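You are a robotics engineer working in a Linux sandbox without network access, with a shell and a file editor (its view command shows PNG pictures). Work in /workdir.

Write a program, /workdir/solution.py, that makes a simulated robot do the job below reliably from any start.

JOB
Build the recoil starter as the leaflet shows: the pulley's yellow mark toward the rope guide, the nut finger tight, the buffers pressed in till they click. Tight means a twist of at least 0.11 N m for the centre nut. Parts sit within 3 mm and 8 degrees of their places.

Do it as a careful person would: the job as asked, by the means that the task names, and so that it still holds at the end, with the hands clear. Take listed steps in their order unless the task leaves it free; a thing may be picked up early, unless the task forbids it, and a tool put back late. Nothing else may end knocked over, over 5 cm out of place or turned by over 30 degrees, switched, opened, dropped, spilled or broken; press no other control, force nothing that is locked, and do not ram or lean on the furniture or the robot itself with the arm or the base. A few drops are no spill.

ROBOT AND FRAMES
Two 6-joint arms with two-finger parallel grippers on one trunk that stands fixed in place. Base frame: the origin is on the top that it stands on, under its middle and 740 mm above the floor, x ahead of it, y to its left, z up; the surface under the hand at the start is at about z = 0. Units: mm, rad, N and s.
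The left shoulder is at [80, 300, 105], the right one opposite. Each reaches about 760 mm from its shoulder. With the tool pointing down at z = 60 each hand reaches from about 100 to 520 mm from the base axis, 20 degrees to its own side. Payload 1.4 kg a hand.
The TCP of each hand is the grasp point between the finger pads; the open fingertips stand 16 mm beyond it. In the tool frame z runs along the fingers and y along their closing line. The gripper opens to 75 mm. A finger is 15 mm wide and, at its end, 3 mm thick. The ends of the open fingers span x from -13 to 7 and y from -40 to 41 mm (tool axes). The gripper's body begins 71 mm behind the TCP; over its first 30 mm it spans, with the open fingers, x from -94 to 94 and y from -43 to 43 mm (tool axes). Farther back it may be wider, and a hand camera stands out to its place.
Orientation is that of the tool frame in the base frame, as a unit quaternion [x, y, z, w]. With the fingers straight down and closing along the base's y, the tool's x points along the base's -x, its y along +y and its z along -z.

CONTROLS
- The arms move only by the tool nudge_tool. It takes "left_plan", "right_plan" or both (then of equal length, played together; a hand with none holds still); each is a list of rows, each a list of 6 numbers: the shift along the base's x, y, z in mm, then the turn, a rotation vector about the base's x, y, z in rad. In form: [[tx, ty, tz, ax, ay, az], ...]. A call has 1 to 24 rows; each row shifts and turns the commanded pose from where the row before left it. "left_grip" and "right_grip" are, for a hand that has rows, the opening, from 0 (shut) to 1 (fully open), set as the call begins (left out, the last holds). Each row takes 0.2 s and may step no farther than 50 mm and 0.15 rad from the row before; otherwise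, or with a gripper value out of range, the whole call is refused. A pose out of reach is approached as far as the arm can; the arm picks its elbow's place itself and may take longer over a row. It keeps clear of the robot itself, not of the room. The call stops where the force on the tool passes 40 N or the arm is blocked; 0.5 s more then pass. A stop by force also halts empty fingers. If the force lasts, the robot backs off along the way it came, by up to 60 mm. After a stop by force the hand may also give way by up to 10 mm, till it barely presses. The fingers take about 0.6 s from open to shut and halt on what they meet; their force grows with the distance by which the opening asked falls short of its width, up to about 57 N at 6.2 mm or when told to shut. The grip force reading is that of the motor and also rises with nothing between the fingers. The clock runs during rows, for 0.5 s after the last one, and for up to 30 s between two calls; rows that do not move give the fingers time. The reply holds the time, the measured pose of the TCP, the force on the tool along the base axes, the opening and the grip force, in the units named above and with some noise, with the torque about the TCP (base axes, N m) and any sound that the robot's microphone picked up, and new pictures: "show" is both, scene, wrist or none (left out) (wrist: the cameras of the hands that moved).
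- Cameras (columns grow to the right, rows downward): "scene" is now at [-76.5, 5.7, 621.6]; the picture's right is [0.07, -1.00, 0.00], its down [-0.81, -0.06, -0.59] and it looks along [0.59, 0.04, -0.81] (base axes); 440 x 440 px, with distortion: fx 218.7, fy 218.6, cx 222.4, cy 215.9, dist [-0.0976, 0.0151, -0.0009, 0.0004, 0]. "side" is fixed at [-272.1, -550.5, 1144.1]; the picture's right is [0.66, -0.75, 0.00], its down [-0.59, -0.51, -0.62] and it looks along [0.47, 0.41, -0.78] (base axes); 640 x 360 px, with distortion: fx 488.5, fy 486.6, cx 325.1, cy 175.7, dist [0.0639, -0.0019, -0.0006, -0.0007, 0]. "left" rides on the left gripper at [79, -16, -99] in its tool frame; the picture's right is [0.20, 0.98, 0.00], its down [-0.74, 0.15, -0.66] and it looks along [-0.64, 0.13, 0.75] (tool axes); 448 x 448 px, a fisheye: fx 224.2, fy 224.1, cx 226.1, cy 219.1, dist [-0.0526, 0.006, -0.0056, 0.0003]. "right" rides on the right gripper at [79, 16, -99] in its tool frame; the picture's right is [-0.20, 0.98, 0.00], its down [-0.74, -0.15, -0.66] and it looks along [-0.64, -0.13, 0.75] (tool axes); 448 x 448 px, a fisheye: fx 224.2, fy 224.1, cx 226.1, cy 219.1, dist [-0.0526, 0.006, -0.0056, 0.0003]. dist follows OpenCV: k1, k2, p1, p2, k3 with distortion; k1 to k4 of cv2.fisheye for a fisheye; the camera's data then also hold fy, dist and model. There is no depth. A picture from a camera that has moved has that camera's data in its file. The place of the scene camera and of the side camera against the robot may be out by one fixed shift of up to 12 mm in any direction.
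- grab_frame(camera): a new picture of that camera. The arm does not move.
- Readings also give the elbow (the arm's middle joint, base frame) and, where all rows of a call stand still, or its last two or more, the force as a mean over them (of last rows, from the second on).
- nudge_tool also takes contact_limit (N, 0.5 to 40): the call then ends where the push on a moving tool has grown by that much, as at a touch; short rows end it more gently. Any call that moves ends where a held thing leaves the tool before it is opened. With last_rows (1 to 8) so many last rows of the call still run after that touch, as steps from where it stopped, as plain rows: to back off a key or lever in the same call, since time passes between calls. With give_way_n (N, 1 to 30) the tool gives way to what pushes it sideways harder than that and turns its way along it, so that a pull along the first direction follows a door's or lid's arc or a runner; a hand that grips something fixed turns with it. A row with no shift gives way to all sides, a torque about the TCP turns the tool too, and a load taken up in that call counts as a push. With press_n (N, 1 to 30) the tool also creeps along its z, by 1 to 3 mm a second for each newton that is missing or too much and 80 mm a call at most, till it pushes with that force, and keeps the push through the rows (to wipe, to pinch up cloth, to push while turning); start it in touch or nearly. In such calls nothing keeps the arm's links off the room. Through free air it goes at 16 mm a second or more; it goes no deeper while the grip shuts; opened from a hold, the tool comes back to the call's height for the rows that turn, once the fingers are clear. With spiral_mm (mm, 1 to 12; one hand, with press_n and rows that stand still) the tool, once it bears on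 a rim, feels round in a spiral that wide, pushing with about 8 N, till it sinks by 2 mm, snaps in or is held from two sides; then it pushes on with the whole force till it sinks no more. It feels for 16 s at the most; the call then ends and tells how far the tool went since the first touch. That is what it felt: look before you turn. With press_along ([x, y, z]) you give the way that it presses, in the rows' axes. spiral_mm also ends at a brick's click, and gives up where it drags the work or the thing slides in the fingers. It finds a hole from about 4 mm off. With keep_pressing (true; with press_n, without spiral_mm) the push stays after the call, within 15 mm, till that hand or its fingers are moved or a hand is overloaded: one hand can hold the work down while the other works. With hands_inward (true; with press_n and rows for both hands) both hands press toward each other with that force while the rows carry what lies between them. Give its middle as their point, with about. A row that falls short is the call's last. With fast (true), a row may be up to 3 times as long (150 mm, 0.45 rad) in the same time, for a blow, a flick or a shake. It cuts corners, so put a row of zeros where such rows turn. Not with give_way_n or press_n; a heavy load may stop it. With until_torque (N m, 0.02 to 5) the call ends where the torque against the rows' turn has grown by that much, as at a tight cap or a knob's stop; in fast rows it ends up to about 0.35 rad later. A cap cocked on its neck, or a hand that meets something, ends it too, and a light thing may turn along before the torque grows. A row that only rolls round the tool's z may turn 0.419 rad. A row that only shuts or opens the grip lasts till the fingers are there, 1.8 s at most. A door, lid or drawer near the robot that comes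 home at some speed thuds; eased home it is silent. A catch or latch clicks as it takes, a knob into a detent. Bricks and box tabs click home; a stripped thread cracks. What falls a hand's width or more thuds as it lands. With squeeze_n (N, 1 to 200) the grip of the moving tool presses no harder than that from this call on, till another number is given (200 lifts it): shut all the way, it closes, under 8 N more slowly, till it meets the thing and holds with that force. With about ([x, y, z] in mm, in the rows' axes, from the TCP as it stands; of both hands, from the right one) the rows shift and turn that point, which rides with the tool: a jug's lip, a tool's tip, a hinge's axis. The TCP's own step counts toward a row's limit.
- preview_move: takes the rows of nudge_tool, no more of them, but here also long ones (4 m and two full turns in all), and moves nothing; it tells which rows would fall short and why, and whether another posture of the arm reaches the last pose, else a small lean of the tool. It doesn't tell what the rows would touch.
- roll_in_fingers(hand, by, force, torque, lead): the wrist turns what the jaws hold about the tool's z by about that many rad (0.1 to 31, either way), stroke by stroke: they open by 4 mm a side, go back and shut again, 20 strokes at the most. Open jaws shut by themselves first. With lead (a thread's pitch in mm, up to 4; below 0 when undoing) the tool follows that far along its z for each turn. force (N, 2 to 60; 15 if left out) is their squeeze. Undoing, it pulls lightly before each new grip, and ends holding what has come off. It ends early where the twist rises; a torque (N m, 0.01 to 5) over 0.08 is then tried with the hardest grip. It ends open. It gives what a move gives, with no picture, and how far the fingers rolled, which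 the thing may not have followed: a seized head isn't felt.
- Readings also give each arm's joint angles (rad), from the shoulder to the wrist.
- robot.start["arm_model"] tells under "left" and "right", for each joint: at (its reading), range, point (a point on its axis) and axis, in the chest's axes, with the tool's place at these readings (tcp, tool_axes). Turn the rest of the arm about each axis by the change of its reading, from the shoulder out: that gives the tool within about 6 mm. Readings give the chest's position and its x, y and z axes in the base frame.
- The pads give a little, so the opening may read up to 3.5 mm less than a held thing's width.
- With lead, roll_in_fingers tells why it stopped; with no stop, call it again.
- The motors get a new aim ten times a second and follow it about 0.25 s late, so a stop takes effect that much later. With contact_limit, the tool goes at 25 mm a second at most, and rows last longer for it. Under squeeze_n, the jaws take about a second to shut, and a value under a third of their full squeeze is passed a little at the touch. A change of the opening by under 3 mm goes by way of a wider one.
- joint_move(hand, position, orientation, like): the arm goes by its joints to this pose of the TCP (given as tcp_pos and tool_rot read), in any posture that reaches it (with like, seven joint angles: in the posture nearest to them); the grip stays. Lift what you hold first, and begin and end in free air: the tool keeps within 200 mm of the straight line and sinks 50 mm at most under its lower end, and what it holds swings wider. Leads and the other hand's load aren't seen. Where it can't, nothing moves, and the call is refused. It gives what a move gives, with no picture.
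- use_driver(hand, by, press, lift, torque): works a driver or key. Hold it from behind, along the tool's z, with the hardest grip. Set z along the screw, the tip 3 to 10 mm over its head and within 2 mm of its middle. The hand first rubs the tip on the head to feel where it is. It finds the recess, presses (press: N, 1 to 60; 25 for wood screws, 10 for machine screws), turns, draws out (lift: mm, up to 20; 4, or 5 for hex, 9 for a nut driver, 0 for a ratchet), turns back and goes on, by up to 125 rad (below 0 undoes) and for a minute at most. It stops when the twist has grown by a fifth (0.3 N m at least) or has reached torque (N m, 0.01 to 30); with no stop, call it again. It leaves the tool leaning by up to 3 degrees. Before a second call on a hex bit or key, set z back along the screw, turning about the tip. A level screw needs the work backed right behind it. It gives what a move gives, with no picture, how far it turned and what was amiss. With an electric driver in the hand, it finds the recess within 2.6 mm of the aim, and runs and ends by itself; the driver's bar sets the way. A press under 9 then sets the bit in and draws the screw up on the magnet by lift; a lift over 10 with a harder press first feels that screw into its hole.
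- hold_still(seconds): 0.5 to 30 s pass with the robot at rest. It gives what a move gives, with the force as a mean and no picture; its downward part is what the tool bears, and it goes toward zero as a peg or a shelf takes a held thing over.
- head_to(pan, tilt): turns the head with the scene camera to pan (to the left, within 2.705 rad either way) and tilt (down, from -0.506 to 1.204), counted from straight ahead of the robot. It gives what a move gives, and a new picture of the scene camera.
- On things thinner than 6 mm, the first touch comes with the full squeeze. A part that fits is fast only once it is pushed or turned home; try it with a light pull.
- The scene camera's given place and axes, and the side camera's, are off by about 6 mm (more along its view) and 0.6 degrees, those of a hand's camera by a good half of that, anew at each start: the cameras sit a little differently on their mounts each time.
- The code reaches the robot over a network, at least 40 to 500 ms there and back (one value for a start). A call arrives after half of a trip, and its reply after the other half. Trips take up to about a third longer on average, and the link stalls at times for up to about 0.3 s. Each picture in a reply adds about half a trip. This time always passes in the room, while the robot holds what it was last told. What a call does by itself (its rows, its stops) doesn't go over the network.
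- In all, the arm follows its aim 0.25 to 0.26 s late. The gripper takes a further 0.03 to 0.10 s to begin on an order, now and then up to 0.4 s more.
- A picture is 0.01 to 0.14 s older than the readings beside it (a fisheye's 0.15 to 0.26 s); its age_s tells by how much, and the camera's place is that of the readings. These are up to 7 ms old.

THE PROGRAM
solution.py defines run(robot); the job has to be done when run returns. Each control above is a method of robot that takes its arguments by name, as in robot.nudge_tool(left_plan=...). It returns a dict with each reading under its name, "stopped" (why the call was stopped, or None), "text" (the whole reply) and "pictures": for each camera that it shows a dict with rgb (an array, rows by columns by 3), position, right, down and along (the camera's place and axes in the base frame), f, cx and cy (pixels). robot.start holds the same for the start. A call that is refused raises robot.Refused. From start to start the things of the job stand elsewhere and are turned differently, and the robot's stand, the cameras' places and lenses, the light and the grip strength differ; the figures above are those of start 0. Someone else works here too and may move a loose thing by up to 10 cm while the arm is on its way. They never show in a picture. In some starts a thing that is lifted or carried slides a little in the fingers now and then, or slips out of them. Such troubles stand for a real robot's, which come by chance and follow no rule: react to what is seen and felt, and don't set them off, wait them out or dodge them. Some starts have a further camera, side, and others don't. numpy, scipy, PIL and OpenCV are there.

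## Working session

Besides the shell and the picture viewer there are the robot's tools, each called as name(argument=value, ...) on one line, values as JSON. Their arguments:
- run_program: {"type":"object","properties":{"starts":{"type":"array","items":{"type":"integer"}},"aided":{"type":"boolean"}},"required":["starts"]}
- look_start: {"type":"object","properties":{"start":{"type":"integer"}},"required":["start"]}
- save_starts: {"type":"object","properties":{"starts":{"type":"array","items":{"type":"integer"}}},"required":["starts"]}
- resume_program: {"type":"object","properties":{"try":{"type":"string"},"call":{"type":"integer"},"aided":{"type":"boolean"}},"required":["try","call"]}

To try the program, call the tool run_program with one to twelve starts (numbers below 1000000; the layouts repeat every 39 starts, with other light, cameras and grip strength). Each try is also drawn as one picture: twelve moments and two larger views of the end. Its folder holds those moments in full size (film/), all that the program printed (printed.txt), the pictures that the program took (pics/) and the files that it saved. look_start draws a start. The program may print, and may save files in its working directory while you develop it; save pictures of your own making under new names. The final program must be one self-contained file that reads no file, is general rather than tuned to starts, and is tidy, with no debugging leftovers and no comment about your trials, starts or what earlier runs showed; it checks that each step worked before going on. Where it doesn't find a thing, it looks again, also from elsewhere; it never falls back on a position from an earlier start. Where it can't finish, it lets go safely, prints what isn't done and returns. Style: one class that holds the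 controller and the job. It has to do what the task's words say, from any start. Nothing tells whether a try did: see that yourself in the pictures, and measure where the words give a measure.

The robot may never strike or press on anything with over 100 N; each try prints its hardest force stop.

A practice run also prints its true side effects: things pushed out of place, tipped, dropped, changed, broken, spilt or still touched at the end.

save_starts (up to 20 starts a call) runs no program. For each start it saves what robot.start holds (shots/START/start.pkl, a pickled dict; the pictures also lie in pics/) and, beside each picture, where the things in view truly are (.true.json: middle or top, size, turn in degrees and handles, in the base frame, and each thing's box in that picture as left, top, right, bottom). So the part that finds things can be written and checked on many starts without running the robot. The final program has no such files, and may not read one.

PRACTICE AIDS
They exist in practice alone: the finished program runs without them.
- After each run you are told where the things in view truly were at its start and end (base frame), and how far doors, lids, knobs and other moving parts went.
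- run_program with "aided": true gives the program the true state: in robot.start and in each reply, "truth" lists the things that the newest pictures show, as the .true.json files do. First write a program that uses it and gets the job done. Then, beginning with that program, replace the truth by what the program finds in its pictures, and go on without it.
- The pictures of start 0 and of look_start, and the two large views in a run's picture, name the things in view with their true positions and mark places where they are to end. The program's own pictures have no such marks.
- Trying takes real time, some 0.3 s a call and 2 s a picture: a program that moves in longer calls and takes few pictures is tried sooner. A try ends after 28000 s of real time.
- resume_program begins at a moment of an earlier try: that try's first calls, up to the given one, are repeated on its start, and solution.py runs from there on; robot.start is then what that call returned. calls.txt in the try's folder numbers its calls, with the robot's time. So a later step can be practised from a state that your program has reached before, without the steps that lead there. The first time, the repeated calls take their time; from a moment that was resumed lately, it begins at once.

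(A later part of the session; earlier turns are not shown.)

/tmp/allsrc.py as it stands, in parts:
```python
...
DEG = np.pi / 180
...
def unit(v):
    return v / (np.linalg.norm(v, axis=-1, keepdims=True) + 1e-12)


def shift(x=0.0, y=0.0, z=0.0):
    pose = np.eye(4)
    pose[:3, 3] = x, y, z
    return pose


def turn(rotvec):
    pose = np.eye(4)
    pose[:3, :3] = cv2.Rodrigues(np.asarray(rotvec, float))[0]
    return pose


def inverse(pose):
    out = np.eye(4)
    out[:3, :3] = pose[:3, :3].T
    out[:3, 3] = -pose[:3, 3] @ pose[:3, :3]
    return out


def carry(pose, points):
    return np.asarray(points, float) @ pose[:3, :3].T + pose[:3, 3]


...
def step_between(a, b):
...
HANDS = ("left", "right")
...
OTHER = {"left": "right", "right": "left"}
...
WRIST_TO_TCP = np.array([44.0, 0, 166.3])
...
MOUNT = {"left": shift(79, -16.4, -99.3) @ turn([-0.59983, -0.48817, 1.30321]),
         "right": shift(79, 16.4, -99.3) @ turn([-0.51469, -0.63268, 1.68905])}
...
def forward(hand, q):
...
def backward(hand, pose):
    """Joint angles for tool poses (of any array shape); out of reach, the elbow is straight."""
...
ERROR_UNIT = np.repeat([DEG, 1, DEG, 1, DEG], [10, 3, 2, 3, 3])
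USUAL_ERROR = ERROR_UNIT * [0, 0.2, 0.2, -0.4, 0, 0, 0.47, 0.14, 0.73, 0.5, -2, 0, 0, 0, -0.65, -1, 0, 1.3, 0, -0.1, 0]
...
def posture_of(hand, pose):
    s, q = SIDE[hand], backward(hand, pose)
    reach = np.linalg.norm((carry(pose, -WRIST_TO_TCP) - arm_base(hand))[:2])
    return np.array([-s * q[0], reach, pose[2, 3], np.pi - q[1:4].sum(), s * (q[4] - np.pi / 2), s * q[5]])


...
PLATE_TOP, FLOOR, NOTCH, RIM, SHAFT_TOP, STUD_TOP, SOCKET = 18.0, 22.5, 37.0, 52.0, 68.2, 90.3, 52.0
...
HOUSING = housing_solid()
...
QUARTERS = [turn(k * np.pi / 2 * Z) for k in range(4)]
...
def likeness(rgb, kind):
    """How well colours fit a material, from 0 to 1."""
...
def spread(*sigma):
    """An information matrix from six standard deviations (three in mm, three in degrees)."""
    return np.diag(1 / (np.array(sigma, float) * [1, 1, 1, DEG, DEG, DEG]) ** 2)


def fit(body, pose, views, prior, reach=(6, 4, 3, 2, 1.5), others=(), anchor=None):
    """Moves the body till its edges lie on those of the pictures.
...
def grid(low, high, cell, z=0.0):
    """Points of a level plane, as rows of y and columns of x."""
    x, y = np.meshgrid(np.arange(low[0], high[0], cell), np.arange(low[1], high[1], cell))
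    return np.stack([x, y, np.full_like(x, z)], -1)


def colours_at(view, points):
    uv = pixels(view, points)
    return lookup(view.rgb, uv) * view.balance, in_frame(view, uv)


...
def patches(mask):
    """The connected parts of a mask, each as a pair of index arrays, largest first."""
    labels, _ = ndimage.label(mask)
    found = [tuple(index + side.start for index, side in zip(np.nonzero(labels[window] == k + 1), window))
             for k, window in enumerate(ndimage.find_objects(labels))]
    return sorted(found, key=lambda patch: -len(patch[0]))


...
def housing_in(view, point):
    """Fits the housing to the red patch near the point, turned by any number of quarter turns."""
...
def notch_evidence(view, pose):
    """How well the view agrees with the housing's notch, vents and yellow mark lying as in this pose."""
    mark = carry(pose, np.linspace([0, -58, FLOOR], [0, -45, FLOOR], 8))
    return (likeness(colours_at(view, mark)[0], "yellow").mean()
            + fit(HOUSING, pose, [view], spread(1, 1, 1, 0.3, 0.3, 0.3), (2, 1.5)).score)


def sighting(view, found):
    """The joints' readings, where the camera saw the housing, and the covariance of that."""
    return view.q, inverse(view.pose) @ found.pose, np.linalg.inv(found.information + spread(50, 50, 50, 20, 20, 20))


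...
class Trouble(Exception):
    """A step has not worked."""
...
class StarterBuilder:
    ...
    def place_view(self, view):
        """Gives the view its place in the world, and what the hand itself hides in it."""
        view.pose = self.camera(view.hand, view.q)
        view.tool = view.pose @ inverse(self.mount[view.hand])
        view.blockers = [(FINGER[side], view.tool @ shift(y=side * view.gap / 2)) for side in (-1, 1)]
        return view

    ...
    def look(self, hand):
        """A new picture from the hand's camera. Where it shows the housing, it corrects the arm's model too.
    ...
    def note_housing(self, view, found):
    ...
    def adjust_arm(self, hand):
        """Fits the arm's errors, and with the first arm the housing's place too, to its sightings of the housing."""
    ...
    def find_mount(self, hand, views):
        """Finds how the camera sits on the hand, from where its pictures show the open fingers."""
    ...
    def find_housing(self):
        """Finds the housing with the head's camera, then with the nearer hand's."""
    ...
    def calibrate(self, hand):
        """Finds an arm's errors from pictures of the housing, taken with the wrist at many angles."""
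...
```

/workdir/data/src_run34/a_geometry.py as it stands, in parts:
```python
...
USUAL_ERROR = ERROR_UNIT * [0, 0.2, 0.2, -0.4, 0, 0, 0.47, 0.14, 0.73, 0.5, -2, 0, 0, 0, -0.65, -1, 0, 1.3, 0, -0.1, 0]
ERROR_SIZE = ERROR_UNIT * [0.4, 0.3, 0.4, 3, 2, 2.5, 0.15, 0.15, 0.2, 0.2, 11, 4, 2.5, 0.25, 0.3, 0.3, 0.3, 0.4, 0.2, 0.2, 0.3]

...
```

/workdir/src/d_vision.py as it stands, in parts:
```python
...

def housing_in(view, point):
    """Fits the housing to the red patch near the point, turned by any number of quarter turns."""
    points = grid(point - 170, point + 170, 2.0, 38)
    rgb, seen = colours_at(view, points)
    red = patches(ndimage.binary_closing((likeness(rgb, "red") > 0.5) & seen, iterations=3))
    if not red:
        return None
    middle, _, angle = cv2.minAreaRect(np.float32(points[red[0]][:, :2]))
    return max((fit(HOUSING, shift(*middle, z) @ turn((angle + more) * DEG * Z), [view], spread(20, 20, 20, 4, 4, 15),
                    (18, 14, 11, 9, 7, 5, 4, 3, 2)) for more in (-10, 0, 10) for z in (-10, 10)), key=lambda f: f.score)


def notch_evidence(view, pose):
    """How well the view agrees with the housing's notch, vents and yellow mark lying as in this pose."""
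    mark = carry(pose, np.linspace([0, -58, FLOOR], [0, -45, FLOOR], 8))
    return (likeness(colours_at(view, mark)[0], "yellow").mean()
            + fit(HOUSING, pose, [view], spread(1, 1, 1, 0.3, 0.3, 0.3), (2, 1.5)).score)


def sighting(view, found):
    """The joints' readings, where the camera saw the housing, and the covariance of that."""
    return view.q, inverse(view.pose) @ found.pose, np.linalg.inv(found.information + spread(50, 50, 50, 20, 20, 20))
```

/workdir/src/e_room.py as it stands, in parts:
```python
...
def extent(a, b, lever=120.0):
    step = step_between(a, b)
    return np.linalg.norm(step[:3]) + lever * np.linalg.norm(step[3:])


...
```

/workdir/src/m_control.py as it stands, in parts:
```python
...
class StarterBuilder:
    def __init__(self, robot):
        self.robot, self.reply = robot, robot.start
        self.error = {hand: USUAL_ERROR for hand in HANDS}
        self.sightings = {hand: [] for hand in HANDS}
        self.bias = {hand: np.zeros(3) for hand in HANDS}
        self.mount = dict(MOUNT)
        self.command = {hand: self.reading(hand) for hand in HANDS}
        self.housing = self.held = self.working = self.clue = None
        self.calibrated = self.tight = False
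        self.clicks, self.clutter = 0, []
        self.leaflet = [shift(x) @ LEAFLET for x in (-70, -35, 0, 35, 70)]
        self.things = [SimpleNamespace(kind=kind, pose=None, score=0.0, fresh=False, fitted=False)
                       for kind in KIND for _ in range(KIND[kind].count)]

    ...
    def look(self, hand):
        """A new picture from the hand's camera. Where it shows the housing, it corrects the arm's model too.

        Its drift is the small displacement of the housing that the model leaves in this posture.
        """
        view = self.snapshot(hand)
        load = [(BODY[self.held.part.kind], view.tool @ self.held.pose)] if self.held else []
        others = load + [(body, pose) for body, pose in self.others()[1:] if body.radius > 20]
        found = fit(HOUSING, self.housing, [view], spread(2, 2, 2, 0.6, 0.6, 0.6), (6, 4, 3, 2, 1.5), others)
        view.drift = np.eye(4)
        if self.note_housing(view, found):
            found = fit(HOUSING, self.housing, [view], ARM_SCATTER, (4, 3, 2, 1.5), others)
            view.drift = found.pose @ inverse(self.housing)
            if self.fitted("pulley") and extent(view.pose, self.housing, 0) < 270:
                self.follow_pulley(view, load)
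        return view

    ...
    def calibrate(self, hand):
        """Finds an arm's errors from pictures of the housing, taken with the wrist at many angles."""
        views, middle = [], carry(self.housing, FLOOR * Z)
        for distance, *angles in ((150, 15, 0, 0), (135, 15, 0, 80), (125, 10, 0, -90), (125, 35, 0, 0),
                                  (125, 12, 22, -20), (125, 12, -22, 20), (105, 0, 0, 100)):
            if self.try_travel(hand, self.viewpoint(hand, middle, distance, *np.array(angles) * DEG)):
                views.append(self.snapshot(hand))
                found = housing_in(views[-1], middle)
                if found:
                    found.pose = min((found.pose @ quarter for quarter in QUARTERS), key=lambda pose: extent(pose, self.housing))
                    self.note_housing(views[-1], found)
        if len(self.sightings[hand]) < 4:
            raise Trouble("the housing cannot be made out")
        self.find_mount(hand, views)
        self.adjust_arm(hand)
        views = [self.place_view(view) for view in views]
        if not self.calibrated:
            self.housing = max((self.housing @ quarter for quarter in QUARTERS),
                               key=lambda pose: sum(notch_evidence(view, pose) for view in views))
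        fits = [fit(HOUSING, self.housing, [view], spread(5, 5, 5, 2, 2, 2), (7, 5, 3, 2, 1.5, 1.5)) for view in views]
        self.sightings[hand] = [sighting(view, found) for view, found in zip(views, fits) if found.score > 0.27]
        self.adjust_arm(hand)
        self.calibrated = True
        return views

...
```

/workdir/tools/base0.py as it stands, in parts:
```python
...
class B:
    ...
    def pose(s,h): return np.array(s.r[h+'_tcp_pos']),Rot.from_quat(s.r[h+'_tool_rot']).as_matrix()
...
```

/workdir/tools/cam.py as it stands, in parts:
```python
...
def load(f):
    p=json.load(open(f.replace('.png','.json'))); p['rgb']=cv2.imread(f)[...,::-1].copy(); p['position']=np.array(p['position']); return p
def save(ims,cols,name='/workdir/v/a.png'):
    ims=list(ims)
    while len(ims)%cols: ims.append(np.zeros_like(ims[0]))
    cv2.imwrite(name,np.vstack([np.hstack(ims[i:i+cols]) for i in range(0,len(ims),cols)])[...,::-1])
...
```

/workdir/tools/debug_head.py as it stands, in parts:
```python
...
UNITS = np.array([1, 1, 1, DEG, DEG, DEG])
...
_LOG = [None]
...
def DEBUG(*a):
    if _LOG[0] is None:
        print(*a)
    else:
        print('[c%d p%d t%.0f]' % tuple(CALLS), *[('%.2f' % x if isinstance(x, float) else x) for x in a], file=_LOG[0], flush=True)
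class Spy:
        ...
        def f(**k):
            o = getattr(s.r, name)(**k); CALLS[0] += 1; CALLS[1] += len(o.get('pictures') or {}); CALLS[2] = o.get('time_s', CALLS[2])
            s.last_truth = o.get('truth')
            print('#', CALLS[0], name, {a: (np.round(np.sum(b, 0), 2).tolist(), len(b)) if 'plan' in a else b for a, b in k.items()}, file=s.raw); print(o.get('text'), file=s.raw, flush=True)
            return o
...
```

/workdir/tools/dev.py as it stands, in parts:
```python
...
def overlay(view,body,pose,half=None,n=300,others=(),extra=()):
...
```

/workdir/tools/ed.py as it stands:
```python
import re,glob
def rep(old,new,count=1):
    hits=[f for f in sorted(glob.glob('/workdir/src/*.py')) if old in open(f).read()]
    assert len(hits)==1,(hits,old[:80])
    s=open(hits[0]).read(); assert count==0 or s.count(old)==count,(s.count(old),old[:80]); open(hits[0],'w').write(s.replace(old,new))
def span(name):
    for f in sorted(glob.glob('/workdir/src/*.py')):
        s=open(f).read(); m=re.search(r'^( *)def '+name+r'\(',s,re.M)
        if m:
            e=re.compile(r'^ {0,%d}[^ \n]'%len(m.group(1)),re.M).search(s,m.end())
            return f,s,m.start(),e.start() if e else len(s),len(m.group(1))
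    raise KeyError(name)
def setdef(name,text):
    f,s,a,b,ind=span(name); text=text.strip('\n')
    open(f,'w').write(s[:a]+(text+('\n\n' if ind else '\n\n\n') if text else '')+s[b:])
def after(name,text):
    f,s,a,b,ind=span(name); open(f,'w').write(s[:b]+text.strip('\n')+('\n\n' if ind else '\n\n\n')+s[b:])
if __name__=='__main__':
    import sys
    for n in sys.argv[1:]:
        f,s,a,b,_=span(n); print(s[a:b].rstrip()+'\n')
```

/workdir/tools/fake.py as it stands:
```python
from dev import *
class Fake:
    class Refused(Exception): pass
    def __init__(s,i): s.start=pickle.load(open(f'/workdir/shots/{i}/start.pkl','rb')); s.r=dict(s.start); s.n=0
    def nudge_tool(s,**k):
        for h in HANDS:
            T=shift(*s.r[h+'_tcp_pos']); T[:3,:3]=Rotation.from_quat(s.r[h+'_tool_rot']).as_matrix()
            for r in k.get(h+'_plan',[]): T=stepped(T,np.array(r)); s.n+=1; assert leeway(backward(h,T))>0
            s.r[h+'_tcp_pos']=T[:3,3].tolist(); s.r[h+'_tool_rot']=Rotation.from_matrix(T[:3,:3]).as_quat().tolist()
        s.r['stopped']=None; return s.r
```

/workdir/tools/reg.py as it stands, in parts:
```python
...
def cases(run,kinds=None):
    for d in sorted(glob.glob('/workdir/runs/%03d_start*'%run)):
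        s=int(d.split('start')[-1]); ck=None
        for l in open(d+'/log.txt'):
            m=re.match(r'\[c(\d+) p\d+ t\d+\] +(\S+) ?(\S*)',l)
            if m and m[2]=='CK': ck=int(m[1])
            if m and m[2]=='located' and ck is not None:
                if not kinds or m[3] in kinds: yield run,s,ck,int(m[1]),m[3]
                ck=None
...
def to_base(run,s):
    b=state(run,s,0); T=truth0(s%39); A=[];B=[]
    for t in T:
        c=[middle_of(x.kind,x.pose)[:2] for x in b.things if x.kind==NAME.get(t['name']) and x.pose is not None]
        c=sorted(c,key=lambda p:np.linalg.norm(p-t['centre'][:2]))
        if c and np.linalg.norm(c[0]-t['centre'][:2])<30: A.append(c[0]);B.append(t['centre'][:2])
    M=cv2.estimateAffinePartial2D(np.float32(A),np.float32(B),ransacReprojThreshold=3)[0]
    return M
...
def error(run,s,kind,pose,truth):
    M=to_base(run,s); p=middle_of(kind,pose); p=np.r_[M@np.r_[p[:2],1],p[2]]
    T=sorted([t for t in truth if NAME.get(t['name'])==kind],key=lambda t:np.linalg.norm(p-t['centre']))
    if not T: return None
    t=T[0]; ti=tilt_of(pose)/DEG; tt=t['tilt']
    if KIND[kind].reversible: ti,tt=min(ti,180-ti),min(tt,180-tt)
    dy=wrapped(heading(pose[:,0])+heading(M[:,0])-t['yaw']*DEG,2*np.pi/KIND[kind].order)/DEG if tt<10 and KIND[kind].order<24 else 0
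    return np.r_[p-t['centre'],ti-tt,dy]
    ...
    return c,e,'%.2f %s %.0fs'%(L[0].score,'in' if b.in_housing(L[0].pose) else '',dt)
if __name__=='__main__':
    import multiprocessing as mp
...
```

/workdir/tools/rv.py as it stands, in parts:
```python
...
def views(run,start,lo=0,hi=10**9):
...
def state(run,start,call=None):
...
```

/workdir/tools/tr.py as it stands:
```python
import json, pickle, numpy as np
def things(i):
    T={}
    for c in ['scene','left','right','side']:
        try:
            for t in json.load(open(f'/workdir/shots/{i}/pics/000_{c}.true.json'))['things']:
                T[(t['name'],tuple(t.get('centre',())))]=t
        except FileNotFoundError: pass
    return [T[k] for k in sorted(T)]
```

```bash
cd /workdir && cat > v/t.py <<'E'
from reg import *
b=state(34,10,0); b.error['right']=USUAL_ERROR; b.mount['right']=MOUNT['right']; ims=[]
for v in views(34,10,42,55):
    b.place_view(v); f=housing_in(v,carry(b.housing,FLOOR*Z)); f.pose=min((f.pose@q for q in QUARTERS),key=lambda p:extent(p,b.housing)); print(v.call,f.score,step_between(b.housing,f.pose)/UNITS,posture_of('right',v.tool)/[DEG,1,1,DEG,DEG,DEG])
    ims.append(overlay(v,HOUSING,f.pose,half=130,n=220))
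Image.fromarray(np.hstack(ims)).save('v/a.png')
E
./py v/t.py
```

```text
42 0.2173308977229693 [35.66 90.7   9.66 13.39 -0.73  0.88] [ 63.4  456.92 174.38  25.25  -0.1    0.27]
44 0.3243704126075348 [ 1.56 63.02 32.16  6.41 -6.36 -2.21] [ 71.76 400.05 147.38  13.38  -7.39  76.42]
47 0.44248353629340914 [14.36 58.62 22.86  8.67 -6.1  -2.34] [ 63.87 453.53 163.65  19.13  -4.45 -96.17]
49 0.16194186850538467 [ 53.51  83.22  21.12   3.35 -12.89  -8.09] [ 68.76 368.72 152.78  45.16  -6.24  -5.7 ]
51 0.21378563330317366 [41.12 74.76  7.54 16.62  0.54  6.39] [ 52.8  463.1  142.57  22.99  17.95 -24.97]
53 0.44133427170221234 [-18.27  31.85 -27.15   1.82  -2.56  -2.32] [ 81.53 492.47 132.43  17.34 -25.39  14.41]
55 0.378828365342075 [-6.96 69.06 25.1  10.01 -5.11 -2.38] [ 72.1  475.88 168.33  23.56  -1.19  87.42]
```

View /workdir/v/a.png

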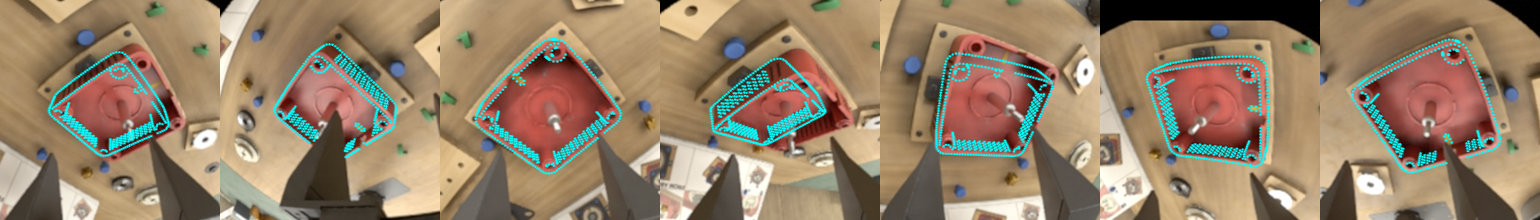

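```bash
cd /workdir && cat > v/e.py <<'E'
from ed import *
setdef('housing_in','''
def housing_in(view, point):
    """Fits the housing to the red patch near the point, turned by any number of quarter turns."""
    points, aimed = grid(point - 190, point + 190, 2.0, 38), SimpleNamespace(**vars(view))
    wrist = 1.4 * view.pose[:3, 3] - 0.4 * point
    for first in (True, False):
        rgb, seen = colours_at(aimed, points)
        red = patches(ndimage.binary_closing((likeness(rgb, "red") > 0.5) & seen, iterations=3))
        if not red:
            return None
        middle, _, angle = cv2.minAreaRect(np.float32(points[red[0]][:, :2]))
        if first:
            swing = np.cross(unit([*middle, 38] - wrist), unit([*point[:2], 38] - wrist))
            aimed.pose = shift(*wrist) @ turn(swing) @ shift(*-wrist) @ view.pose
    starts = [view.pose @ inverse(aimed.pose) @ shift(*middle, z) @ turn((angle + more) * DEG * Z)
              for more in (-10, 0, 10) for z in (-15, 0, 15)]
    return max((fit(HOUSING, pose, [view], spread(20, 20, 20, 4, 4, 15), (18, 14, 11, 9, 7, 5, 4, 3, 2, 1.5))
                for pose in starts), key=lambda f: f.merit)


def housing_near(view, pose, others=()):
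    """Fits the housing where it is expected; if that doesn't do, wherever the view shows it."""
    found = fit(HOUSING, pose, [view], spread(3, 3, 3, 1, 1, 1), (7, 5, 3, 2, 1.5), others)
    anywhere = found.score < 0.36 and found.count > 200 and housing_in(view, carry(pose, FLOOR * Z))
    if not anywhere:
        return found
    start = min((anywhere.pose @ quarter for quarter in QUARTERS), key=lambda turned: extent(turned, pose))
    return max(found, fit(HOUSING, start, [view], spread(5, 5, 5, 2, 2, 2), (3, 2, 1.5), others), key=lambda f: f.merit)
''')
rep('''        found = fit(HOUSING, self.housing, [view], spread(2, 2, 2, 0.6, 0.6, 0.6), (6, 4, 3, 2, 1.5), others)
        view.drift = np.eye(4)
        if self.note_housing(view, found):''','''        view.drift = np.eye(4)
        if self.note_housing(view, housing_near(view, self.housing, others)):''')
rep('''                found = housing_in(views[-1], middle)
                if found:
                    found.pose = min((found.pose @ quarter for quarter in QUARTERS), key=lambda pose: extent(pose, self.housing))
                    self.note_housing(views[-1], found)
        if len(self.sightings[hand]) < 4:
            raise Trouble("the housing cannot be made out")
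        self.find_mount(hand, views)
        self.adjust_arm(hand)
        views = [self.place_view(view) for view in views]
        if not self.calibrated:
            self.housing = max((self.housing @ quarter for quarter in QUARTERS),
                               key=lambda pose: sum(notch_evidence(view, pose) for view in views))
        fits = [fit(HOUSING, self.housing, [view], spread(5, 5, 5, 2, 2, 2), (7, 5, 3, 2, 1.5, 1.5)) for view in views]
        self.sightings[hand] = [sighting(view, found) for view, found in zip(views, fits) if found.score > 0.27]
        self.adjust_arm(hand)
''','''                self.note_housing(views[-1], housing_near(views[-1], self.housing))
        if len(self.sightings[hand]) < 3:
            raise Trouble("the housing cannot be made out")
        self.find_mount(hand, views)
        self.adjust_arm(hand)
        for _ in range(3):
            views = [self.place_view(view) for view in views]
            if not self.calibrated:
                self.housing = max((self.housing @ quarter for quarter in QUARTERS),
                                   key=lambda pose: sum(notch_evidence(view, pose) for view in views))
            fits = [housing_near(view, self.housing) for view in views]
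            self.sightings[hand] = [sighting(view, found) for view, found in zip(views, fits) if found.score > 0.27]
            self.adjust_arm(hand)
        DEBUG('calibrated', hand, np.array([f.score for f in fits]), np.array([extent(f.pose, self.housing) for f in fits]), (self.error[hand] - USUAL_ERROR)[:13] / ERROR_UNIT[:13])
''')
rep('[0.4, 0.3, 0.4, 3, 2, 2.5,','[0.4, 0.3, 0.4, 4, 3.5, 3.5,')
E
./py v/e.py; cat > tools/recal2.py <<'E'
# replays the calibration pictures of a run
from reg import *
from fake import Fake
def recal(a):
    run,s=a; V=views(run,s,0,75); b=StarterBuilder(Fake(s%39)); out=[]; import io; dev._LOG[0]=io.StringIO(); t0=time.process_time()
    b.travel=lambda *a:None
    for hand in (V[0].hand,OTHER[V[0].hand]):
        W=iter([v for v in V if v.hand==hand]); b.snapshot=lambda h:b.place_view(next(W))
        try:
            if b.housing is None: b.find_housing()
            b.calibrate(hand); e=b.error[hand]
            for v in W: b.snapshot=lambda h:b.place_view(v); b.look(hand)
        except (Trouble,StopIteration) as t: out.append(repr(t))
    L=dev._LOG[0].getvalue().split('\n')
    return '%d %.0fs '%(s,time.process_time()-t0)+'\n    '.join(re.sub(' +',' ',l.split('calibrated')[1]) for l in L if 'calibrated' in l)+' '.join(out)
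if __name__=='__main__':
    import multiprocessing as mp
    run=int(sys.argv[1]); S=[int(a) for a in sys.argv[2:]] or sorted(int(d.split('start')[-1]) for d in glob.glob('runs/%03d_start*'%run))
    for o in mp.Pool(2).imap(recal,[(run,s) for s in S]): print(o.replace(' 0.',' .').replace('-0.','-.'))
E
./py tools/recal2.py 34
```

```text
0 6s  left [0.49 .5 .5 .44 .48 .5 .45] [1.07 .79 1.45 1.26 .58 .53 1.28] [ . -.04 -.08 -3.4 -1.65 -1.94 . -.01 -.06 .06 -. . .75]
     right [0.5 .5 .54 .42 .49 .5 .47] [0.53 1.34 1.22 1.71 .62 1.26 1.91] [-.45 -.06 -.06 -1.63 -1.15 .26 .04 -.03 -.11 . 6.16 -3.9 -.72]
1 6s  right [0.47 .42 .51 .38 .49 .46 .43] [0.78 1.27 1.18 .69 .87 .87 1.93] [-. -.07 .07 -.85 1.8 -.81 .01 -.01 -.04 -.02 -. -. .06]
     left [0.42 .57 .51 .43 .46 .46 .51] [0.73 1.44 .7 1.2 1.24 .83 1.68] [ .2 .03 -.08 -.49 -1.43 -1.32 -. . -.01 -.01 6.93 -2.81 .72]
3 3s  left [0.5 .48 .52 .45 .5 .52 .51] [0.87 .91 1.26 .8 .71 .88 .9 ] [ .01 -.12 .02 -4.86 .09 -.15 -. -.01 -.09 .05 -. . 1.64]StopIteration()
6 3s  right [0.49 .51 .55 .45 .5 .5 .53] [1.2 .94 .33 .87 1.04 1.01 1.43] [-. -.18 .04 .92 1.66 2.85 -. .01 -.03 .07 . -. .37]
     left [0.52 .59 .52 .48 .52 .52 .53] [0.77 1.06 .89 .94 .57 1.76 1.25] [ .63 -.19 .05 -1.87 1.63 -4.18 -.01 .01 -.04 -.04 -8.04 -5.9 1.18]
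7 4s  right [0.52 .48 .53 .44 .53 .52 .49] [0.71 1.03 .83 .99 .69 .95 1.05] [ . -.05 -.04 -.89 -1.58 .51 . -.01 -.06 .05 . -. .64]
     left [0.46 .58 .51 .44 .49 .48 .52] [1.5 1.35 .54 1.64 .72 .83 1.79] [ .28 .05 -.01 1.61 1.83 -.48 .02 -. -.09 -.06 8.05 2.65 -.93]
10 10s  left [0.49 .49 .5 .44 .48 .51 .48] [1.51 .79 1.01 .67 .83 .59 .8 ] [ . -. .06 2.03 .4 -2.25 .02 -.01 -.01 -.07 . -. -1.43]
     right [0.37 .35 .48 .39 .4 .45 .42] [ 6.92 4.07 3.76 4.27 4.37 77.78 4.07] [-.15 .16 -.19 10.07 .19 -2.45 .17 -.08 -.13 -.2 22.23 -3.44 -3.77]
12 4s  left [0.51 .51 .52 .44 .49 .49 .47] [1.08 1.33 1.11 1.02 1.31 .69 1.25] [ . -.04 -.03 -1.07 .98 .67 -. -.01 -.03 .05 -. . .27]
     right [0.49 .5 .54 .44 .5 .49 .48] [0.59 1.38 1.02 1.16 .37 .96 1.57] [-.02 .01 .06 1.03 -1.77 -2.12 .01 -.01 -.11 .09 11.72 -1.16 -.08]
16 7s  right [0.53 .5 .56 .52 .55 .54 .52] [0.93 .63 .83 .72 .9 .87 .55] [ . -. .03 -4.5 -.57 -.25 -.02 .01 -.04 .09 . . 1.39]
     left [0.44 .47 .38 .44 .42 .47 .47] [0.99 2.33 1.25 1.45 .77 1.21 1.31] [-.54 .02 .07 .29 -1.25 -1.45 .06 -.04 -.14 -.02 19.06 1.2 -.01]
21 6s  left [0.46 .46 .47 .38 .44 .46 .45] [1.22 1.13 .73 .96 .62 .79 1.14] [ .01 .07 .16 -.3 1.47 .06 .05 -.01 -.02 -.09 . -. -.63]
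     right [0.5 .49 .53 .42 .5 .48 .47] [0.83 1.07 .64 1.16 .98 1.02 1.58] [ .5 .03 .08 -2.05 1.14 .15 -.01 -.01 -.08 -.05 -4.45 4.16 -.09]
27 4s  left [0.51 .51 .54 .46 .53 .52 .48] [0.76 .95 .95 1.2 .99 .64 1.03] [ .01 -.01 -.07 -2.95 .72 .3 .03 -.01 -.01 -.02 -. -. .99]
     right [0.51 .51 .54 .44 .49 .49 .51] [0.81 1.3 1.33 1.41 .89 .73 1.74] [-.1 -.01 .12 2.74 -.31 .98 .02 -.02 -.1 -.05 23.13 .17 -1.9 ]
31 7s  left [0.48 .47 .47 .39 .47 .47 .5 ] [0.79 .99 1.4 1.76 .69 1.05 1.57] [ .01 -.09 .37 1.75 .52 -2.95 -.01 .02 .02 -.05 . . -1.74]
     right [0.47 .44 .5 .39 .45 .43 .46] [0.9 1.38 1.07 1.25 .49 1.2 1.64] [ -.03 -.06 -.07 -2.46 .09 3.53 .01 -.02 -.08 .03 -17.91 2.41 .58]
34 5s  right [0.5 .51 .54 .42 .48 .49 .49] [0.51 .84 1.42 1.13 .55 1.34 1.04] [ . .04 .36 3.56 .29 -.03 .02 -.01 -.05 -.02 . . -1.83]
     left [0.5 .56 .49 .44 .5 .52 .52] [0.55 .93 .77 1.16 1.03 1.2 1.63] [-.39 .04 .13 2.87 -.71 3.29 -.01 -.01 -.06 -.05 -2.8 1.28 -1.53]
```

```bash
cd /workdir && awk '/^# 5[0-4] /{p=1} /^# 55 /{p=0} p' runs/034_start10/raw.txt | grep -v '^left\|chest\|head\|finger\|grip_f' | tr '\n' ' ' | sed 's/#/\n#/g; s/right_//g' | cut -c1-520; cat > v/t.py <<'E'
from reg import *
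b=state(34,10,0); V=views(34,10,42,71); b.error['right']=USUAL_ERROR+np.eye(21)[3]*10*DEG
for it in range(3):
    F=[housing_near(b.place_view(v),b.housing) for v in V]
    b.sightings['right']=[sighting(v,f) for v,f in zip(V,F) if v.call!=53 and f.score>.27]; b.adjust_arm('right')
print()
for v,f in zip(V,F): print(v.call,'%.2f'%f.score,f.count,step_between(b.housing,f.pose)/UNITS,v.q)
print((b.error['right']-USUAL_ERROR)/ERROR_UNIT)
E
./py v/t.py
```

```text
# 50 nudge_tool {'plan': ([61.95, 11.8, -6.07, -0.1, 0.67, -0.31], 10), 'grip': 1.0} time_s: 109.8 tcp_pos: [299.2, 126.7, 143.5] tool_rot: [-0.262, 0.932, 0.246, 0.052] wrist_force: [-4.1, -1.9, -2.9] torque: [0.04, -0.02, 0.01] joint angles: [0.915, 0.691, 0.0, 0.887, 1.168, 1.243, 0.433] elbow: [173.5, -151.5, 310.6] right joints allow a turn about the tool's z of: [1.571, -2.618] 
# 51 grab_frame {'camera': 'right'} taken 
# 52 nudge_tool {'plan': ([-86.01, 48.23, 4.63, -0.46, -0.86, 0.84], 14), 'grip': 1.0} time_s: 113.5 tcp_pos: [215.2, 175.4, 136.0] tool_rot: [0.693, -0.672, 0.095, -0.242] wrist_force: [0.8, 4.4, 1.3] torque: [-0.05, -0.02, -0.04] joint angles: [1.415, 0.962, 0.0, 0.431, 1.438, 2.005, -0.255] elbow: [97.1, -66.4, 255.9] right joints allow a turn about the tool's z of: [2.269, -0.175] 
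# 53 grab_frame {'camera': 'right'} taken 
# 54 nudge_tool {'plan': ([50.07, -9.34, 5.51, -0.37, 0.11, 1.25], 13), 'grip': 1.0} time_s: 116.7 tcp_pos: [274.1, 197.4, 171.5] tool_rot: [0.962, -0.177, 0.033, -0.204] wrist_force: [-0.4, -3.5, -2.3] torque: [0.44, -0.18, -0.04] joint angles: [1.248, 0.848, 0.0, 0.504, 1.372, 1.578, -1.531] elbow: [130.0, -93.0, 279.0] right hand out of reach, approached as far as the arm can: row 11 (row 11: joint 4 at its end (1 is at the shoulder); short by 3.0 mm and 0.052 rad) right joints allow a turn about the tool's z of

42 0.37 484 [-3.41  2.08  4.77  0.79  0.87  0.28] [ 1.1   0.75  0.6   1.36  1.56 -0.01]
44 0.35 392 [ 0.57 -0.94 -0.52 -0.68 -0.27 -0.21] [ 1.24  0.44  1.23  1.24  1.69 -1.34]
47 0.48 412 [-5.49  0.3  -2.37  1.19  2.3  -0.01] [1.11 0.72 0.73 1.36 1.64 1.68]
49 0.39 497 [-1.04 -2.81  1.3  -0.8  -0.09  0.46] [1.19 0.17 1.69 0.49 1.67 0.1 ]
51 0.40 397 [2.62 1.39 5.81 1.53 0.43 0.23] [0.91 0.7  0.87 1.17 1.24 0.43]
53 0.45 411 [-11.91 -52.27 -44.46 -10.59   2.57  -0.84] [ 1.42  0.98  0.39  1.46  2.01 -0.25]
55 0.41 369 [ 0.75  1.06 -1.42  0.76 -0.34 -0.36] [ 1.25  0.86  0.47  1.39  1.58 -1.53]
58 0.30 526 [ 9.94 -0.09 -2.95 -1.41 -0.53 -0.58] [ 1.66 -0.81  2.2   1.31  1.75  2.07]
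60 0.00 0 [0. 0. 0. 0. 0. 0.] [0.28 0.01 1.59 1.18 1.59 1.94]
62 0.00 0 [0. 0. 0. 0. 0. 0.] [ 0.04 -0.33  1.89  1.24  1.58  1.99]
65 0.30 199 [-2.84  2.97  3.25 -1.03  0.35  0.23] [ 1.72 -0.52  1.99  1.37  1.65  0.28]
67 0.28 499 [ 4.47  5.2  -1.46 -1.17 -0.45 -0.92] [ 1.51 -0.56  2.01  1.38  1.65  0.29]
69 0.27 329 [ 0.71 -0.37 -2.24 -1.25 -2.05 -1.03] [ 0.57  0.    1.6   1.17  1.6  -1.79]
71 0.26 482 [ 0.99 -2.15 -7.16 -0.14 -3.24 -0.22] [ 0.54  0.38  1.13  1.26  1.59 -1.82]
[-1.83  0.08 -0.18  9.75 -4.03 -3.52  1.69 -0.05 -0.24  0.23 22.6  -6.36 -7.99 -0.01  0.31  0.8  -0.24  0.2   0.28  1.48  0.16]
```

```bash
cd /workdir && cat >> v/t.py <<'E'
Image.fromarray(np.vstack([np.hstack([overlay(V[k],HOUSING,F[k].pose,n=380) for k in ks]) for ks in ((0,2,3,4),(5,6,7,11))])).save('v/a.png')
E
./py v/t.py >/dev/null
```

```text
(no output)
```

View /workdir/v/a.png

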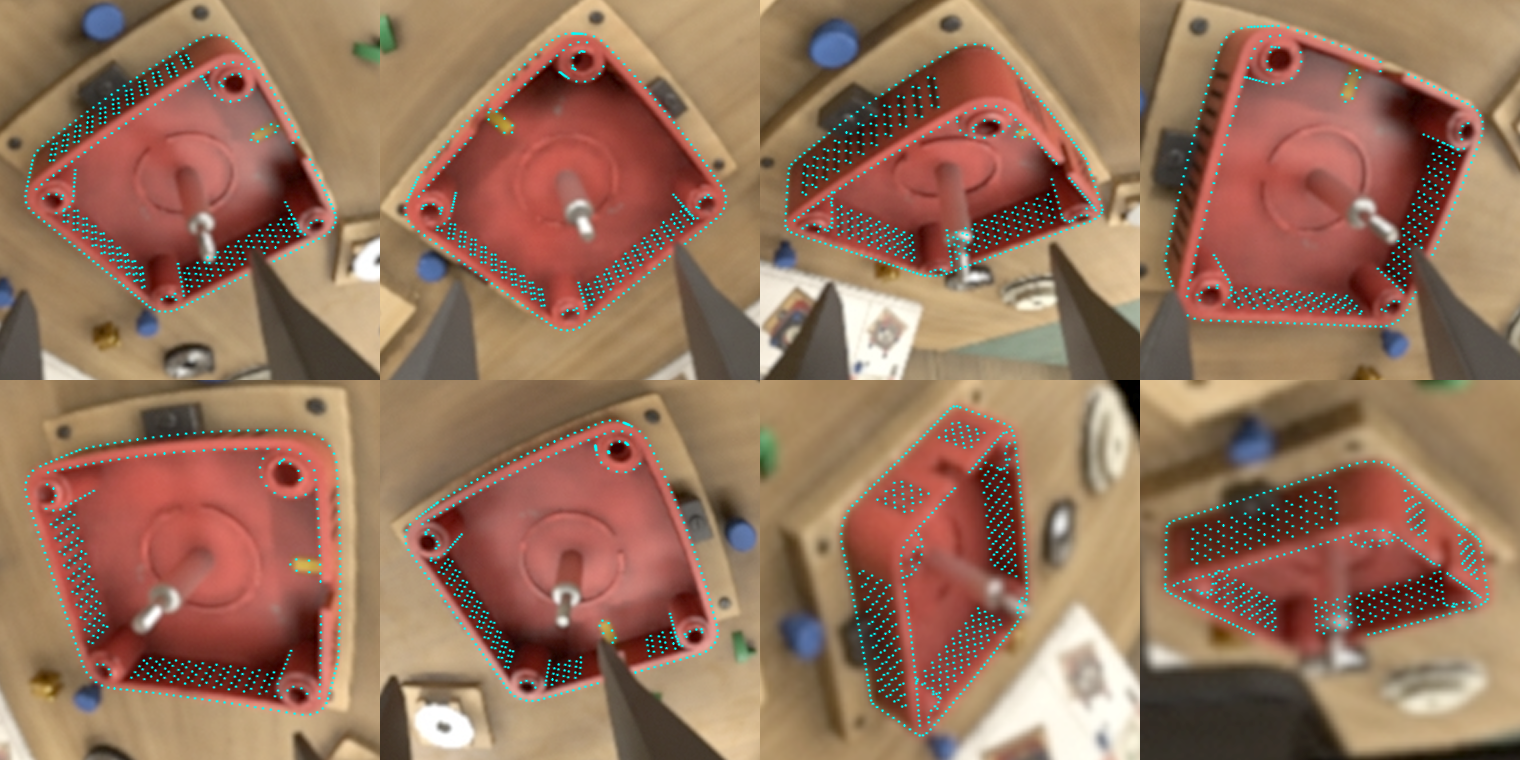

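```bash
cd /workdir && sed -i '$d' v/t.py && cat >> v/t.py <<'E'
print('M',to_base(34,10), b.housing[:3,3])
for dx in (0,20):
  for v,f in zip(V,F):
    if f.score<.2: continue
    T=b.housing@inverse(f.pose)@v.tool; R=forward('right',v.q)
    print(dx,v.call,(backward('right',shift(-dx)@T)-v.q)/DEG,'wrist shift',carry(T,-WRIST_TO_TCP)-carry(R,-WRIST_TO_TCP),'rot',step_between(R,T)[3:]/DEG)
E
./py v/t.py | tail -26 | sed 's/  */ /g'
```

```text
M [[ 1. 0. 8.06]
 [-0. 1. -3.11]] [280.9 142.53 0. ]
0 42 [-3.86 5.11 -4.28 11.53 -2.61 -5.51] wrist shift [ 28.48 -12.22 -25.26] rot [-10.31 6.48 2.23]
0 44 [-4.52 -0.01 3.38 5.9 -3.08 -6.26] wrist shift [ 25.37 -20.73 -16.58] rot [-8.41 5.49 2.13]
0 47 [-3.76 3.37 -2.62 9.97 -2.88 -5.72] wrist shift [ 25.76 -14.91 -16.93] rot [-8.93 6.45 2.5 ]
0 49 [-5.08 2.24 -0.01 8.47 -5.48 -5.58] wrist shift [ 29.26 -14.38 -20.62] rot [-9.72 5.06 2.74]
0 51 [-3.24 6.82 -7.42 14.12 -2.67 -5.49] wrist shift [ 23.85 -12.42 -23.88] rot [-8.28 8.22 2.48]
0 53 [-4.01 1.04 -8.46 7.55 -3.53 -6.18] wrist shift [ 30.82 -19.03 24.8 ] rot [-2.2 2.09 2.48]
0 55 [-3.79 2.16 0.38 8.87 -2.91 -5.67] wrist shift [ 28.4 -13.47 -22.35] rot [-10.24 4.86 2.53]
0 58 [-20.74 -7.03 4.6 8.02 -12.1 -21.75] wrist shift [ 24.01 -34.04 -17.77] rot [-6.82 3.44 3.95]
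0 65 [ -9.95 -4.96 6.4 7.19 -4.45 -11.27] wrist shift [ 25.22 -26.46 -20.66] rot [-9.08 1.2 2.06]
0 67 [-14.99 -4.82 4.58 8.8 -6.59 -17.2 ] wrist shift [ 26.03 -34.91 -14.16] rot [-8.27 4.01 3.32]
0 69 [-6.55 4.65 -1.47 6.72 -5.89 -8.57] wrist shift [ 27. -24.13 -18.28] rot [-1.93 9.99 3.35]
0 71 [ -4.49 9.24 -10.65 13.49 -4.83 -5.88] wrist shift [ 33.54 -16.91 -17.06] rot [-3.04 11.91 2.5 ]
20 42 [-1.67 -0.45 5.79 6.91 -2.12 -3.38] wrist shift [ 28.48 -12.22 -25.26] rot [-10.31 6.48 2.23]
20 44 [-1.77 -1.8 5.95 5.3 -2.89 -3.51] wrist shift [ 25.37 -20.73 -16.58] rot [-8.41 5.49 2.13]
20 47 [-1.53 -0.76 4.58 6.93 -2.55 -3.51] wrist shift [ 25.76 -14.91 -16.93] rot [-8.93 6.45 2.5 ]
20 49 [-2.23 0.38 2.22 8.14 -3.85 -3.23] wrist shift [ 29.26 -14.38 -20.62] rot [-9.72 5.06 2.74]
20 51 [-1.34 1.5 1.91 9.38 -2.35 -3.48] wrist shift [ 23.85 -12.42 -23.88] rot [-8.28 8.22 2.48]
20 53 [-1.65 -3.77 0.95 3.84 -2.84 -3.75] wrist shift [ 30.82 -19.03 24.8 ] rot [-2.2 2.09 2.48]
20 55 [-1.51 -2.54 9.13 4.73 -2.41 -3.45] wrist shift [ 28.4 -13.47 -22.35] rot [-10.24 4.86 2.53]
20 58 [-1.13 -7.34 4.56 8.89 -5.56 -3.25] wrist shift [ 24.01 -34.04 -17.77] rot [-6.82 3.44 3.95]
20 65 [-0.53 -4.67 6.29 7.1 -3.04 -1.97] wrist shift [ 25.22 -26.46 -20.66] rot [-9.08 1.2 2.06]
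20 67 [-4.55 -5.85 4.92 9.32 -4.89 -6.9 ] wrist shift [ 26.03 -34.91 -14.16] rot [-8.27 4.01 3.32]
20 69 [-4.79 0.71 2.68 6.38 -5.54 -6.84] wrist shift [ 27. -24.13 -18.28] rot [-1.93 9.99 3.35]
20 71 [-3.17 3.94 -2.6 10.65 -4.62 -4.58] wrist shift [ 33.54 -16.91 -17.06] rot [-3.04 11.91 2.5 ]
```

```bash
cd /workdir && cat > v/t.py <<'E'
from reg import *
for s in (0,1,10,27):
    S=pickle.load(open(f'shots/{s}/start.pkl','rb')); print(s,[(S[h+'_tcp_pos'],S[h+'_joint angles']) for h in HANDS])
print(S['arm_model']['right'] if 0 else [ (j['range'] if isinstance(j,dict) else j) for j in S['arm_model']['right']['joints']] if 'joints' in S['arm_model']['right'] else list(S['arm_model']['right']))
E
./py v/t.py | cut -c1-250; awk '/^# /{p=0} /^# .*right_plan/{p=1} /^# 60 /{exit} p' runs/034_start10/raw.txt | grep -v '^left\|chest\|head\|finger\|grip_f\|allow\|time_s\|tool_rot\|elbow\|torque' | tr '\n' ' ' | sed "s/#/\n#/g; s/right_//g; s/nudge_tool//g; s/, /,/g; s/,'grip': 1.0//g" | cut -c1-330
```

```text
0 [([399.2, 297.3, 120.6], [0.005, 0.45, 0.0, 1.292, 1.414, 1.567, 0.005]), ([395.4, -296.8, 122.9], [0.007, 0.459, 0.0, 1.274, 1.447, 1.567, 0.007])]
1 [([396.6, 296.9, 113.6], [0.007, 0.449, 0.0, 1.323, 1.395, 1.566, 0.007]), ([397.4, -296.8, 120.8], [0.005, 0.461, 0.0, 1.279, 1.435, 1.567, 0.007])]
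10 [([397.4, 297.0, 105.6], [0.005, 0.447, 0.0, 1.356, 1.358, 1.567, 0.007]), ([417.1, -296.1, 130.4], [0.009, 0.421, 0.0, 1.279, 1.347, 1.567, 0.007])]
27 [([397.3, 297.1, 115.6], [0.007, 0.45, 0.0, 1.314, 1.401, 1.569, 0.007]), ([397.5, -296.6, 119.7], [0.007, 0.459, 0.0, 1.286, 1.426, 1.566, 0.005])]
['at', 'range', 'point', 'axis', 'slides', 'tcp', 'tool_axes']

# 3  {'plan': ([-218.76,-3.9,29.49,-0.01,-0.19,-0.0],12)} tcp_pos: [200.5,-299.9,163.6] wrist_force: [-0.1,-0.2,0.2] joint angles: [0.0,-0.581,0.0,2.066,1.368,1.571,-0.002] 
# 4  {'plan': ([-64.31,-114.3,-3.06,-0.01,-0.0,-1.0],14)} tcp_pos: [134.6,-413.6,156.0] wrist_force: [0.4,0.3,-1.7] joint angles: [-0.972,-0.607,0.0,2.108,1.353,1.588,0.01] 
# 40  {'plan': ([173.34,284.15,10.95,0.02,-0.02,1.61],24)} tcp_pos: [305.9,-130.4,168.1] wrist_force: [0.2,-0.3,0.5] joint angles: [0.6,-0.01,0.0,1.656,1.18,1.566,0.002] 
# 41  {'plan': ([-41.63,238.32,2.78,0.02,-0.01,0.5],12)} tcp_pos: [280.8,133.8,176.4] wrist_force: [-1.7,-5.3,-3.7] joint angles: [1.098,0.737,0.0,0.616,1.346,1.559,-0.009] 
# 43  {'plan': ([-9.61,-25.09,-21.27,-0.35,-0.37,1.39],13)} tcp_pos: [256.6,83.6,149.1] wrist_force: [0.5,1.9,0.7] joint angles: [1.241,0.438,0.0,1.234,1.234,1.688,-1.342] 
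# 45  {'plan': ([4.3,88.16,15.69,0.67,0.68,-3.01],24)} tcp_pos: [259.6,173.7,166.1] wrist_force: [0.1,-1.1,1.0] joint angles: [1.108,0.71,0.0,0.74,1.354,1.634,1.676] 
# 46  {'plan': ([0.0,0.0,0.0,0.0,0.0,0.0],1)} tcp_pos: [259.4,173.7,166.2] wrist_force: [0.4,1.0,-0.1] mean force: [0.2,0.38,0.44] joint angles: [1.108,0.71,0.0,0.74,1.354,1.634,1.676] 
# 48  {'plan': ([-19.94,-54.94,-9.81,-0.04,-0.93,1.39],15)} tcp_pos: [239.7,118.2,154.3] wrist_force: [1.3,-1.5,-0.4] joint angles: [1.19,0.164,0.0,1.693,0.492,1.665,0.101] 
# 50  {'plan': ([61.95,11.8,-6.07,-0.1,0.67,-0.31],10)} tcp_pos: [299.2,126.7,143.5] wrist_force: [-4.1,-1.9,-2.9] joint angles: [0.915,0.691,0.0,0.887,1.168,1.243,0.433] 
# 52  {'plan': ([-86.01,48.23,4.63,-0.46,-0.86,0.84],14)} tcp_pos: [215.2,175.4,136.0] wrist_force: [0.8,4.4,1.3] joint angles: [1.415,0.962,0.0,0.431,1.438,2.005,-0.255] 
# 54  {'plan': ([50.07,-9.34,5.51,-0.37,0.11,1.25],13)} tcp_pos: [274.1,197.4,171.5] wrist_force: [-0.4,-3.5,-2.3] joint angles: [1.248,0.848,0.0,0.504,1.372,1.578,-1.531] right hand out of reach,approached as far as the arm can: row 11 (row 11: joint 4 at its end (1 is at the shoulder); short by 3.0 mm and 0.052 rad) 
# 56  {'plan': ([-205.68,-250.12,10.87,0.27,0.95,-2.47],24)} tcp_pos: [58.8,-84.2,172.4] wrist_force: [-1.3,0.0,1.2] joint angles: [1.384,-0.606,0.0,2.136,1.127,1.574,1.262] 
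# 57  {'plan': ([-21.03,-36.82,3.27,0.05,0.2,-0.57],6)} tcp_pos: [36.1,-119.1,176.3] wrist_force: [-1.9,0.4,0.2] joint angles: [1.66,-0.812,0.0,2.208,1.307,1.754,2.075] right hand out of reach,approached as far as the arm can: row 5 (row 5: joint 6 at its end (1 is at the shoulder); short by 3.0 mm and 0.035 rad) 
# 59  {'plan': ([365.79,-39.44,26.09,0.01,0.14,-1.21],17)} tcp_pos: [405.0,-161.6,201.4] wrist_force: [-1.5,-0.2,-0.9] joint angles: [0.279,0.012,0.0,1.59,1.18,1.59,1.937] 
```

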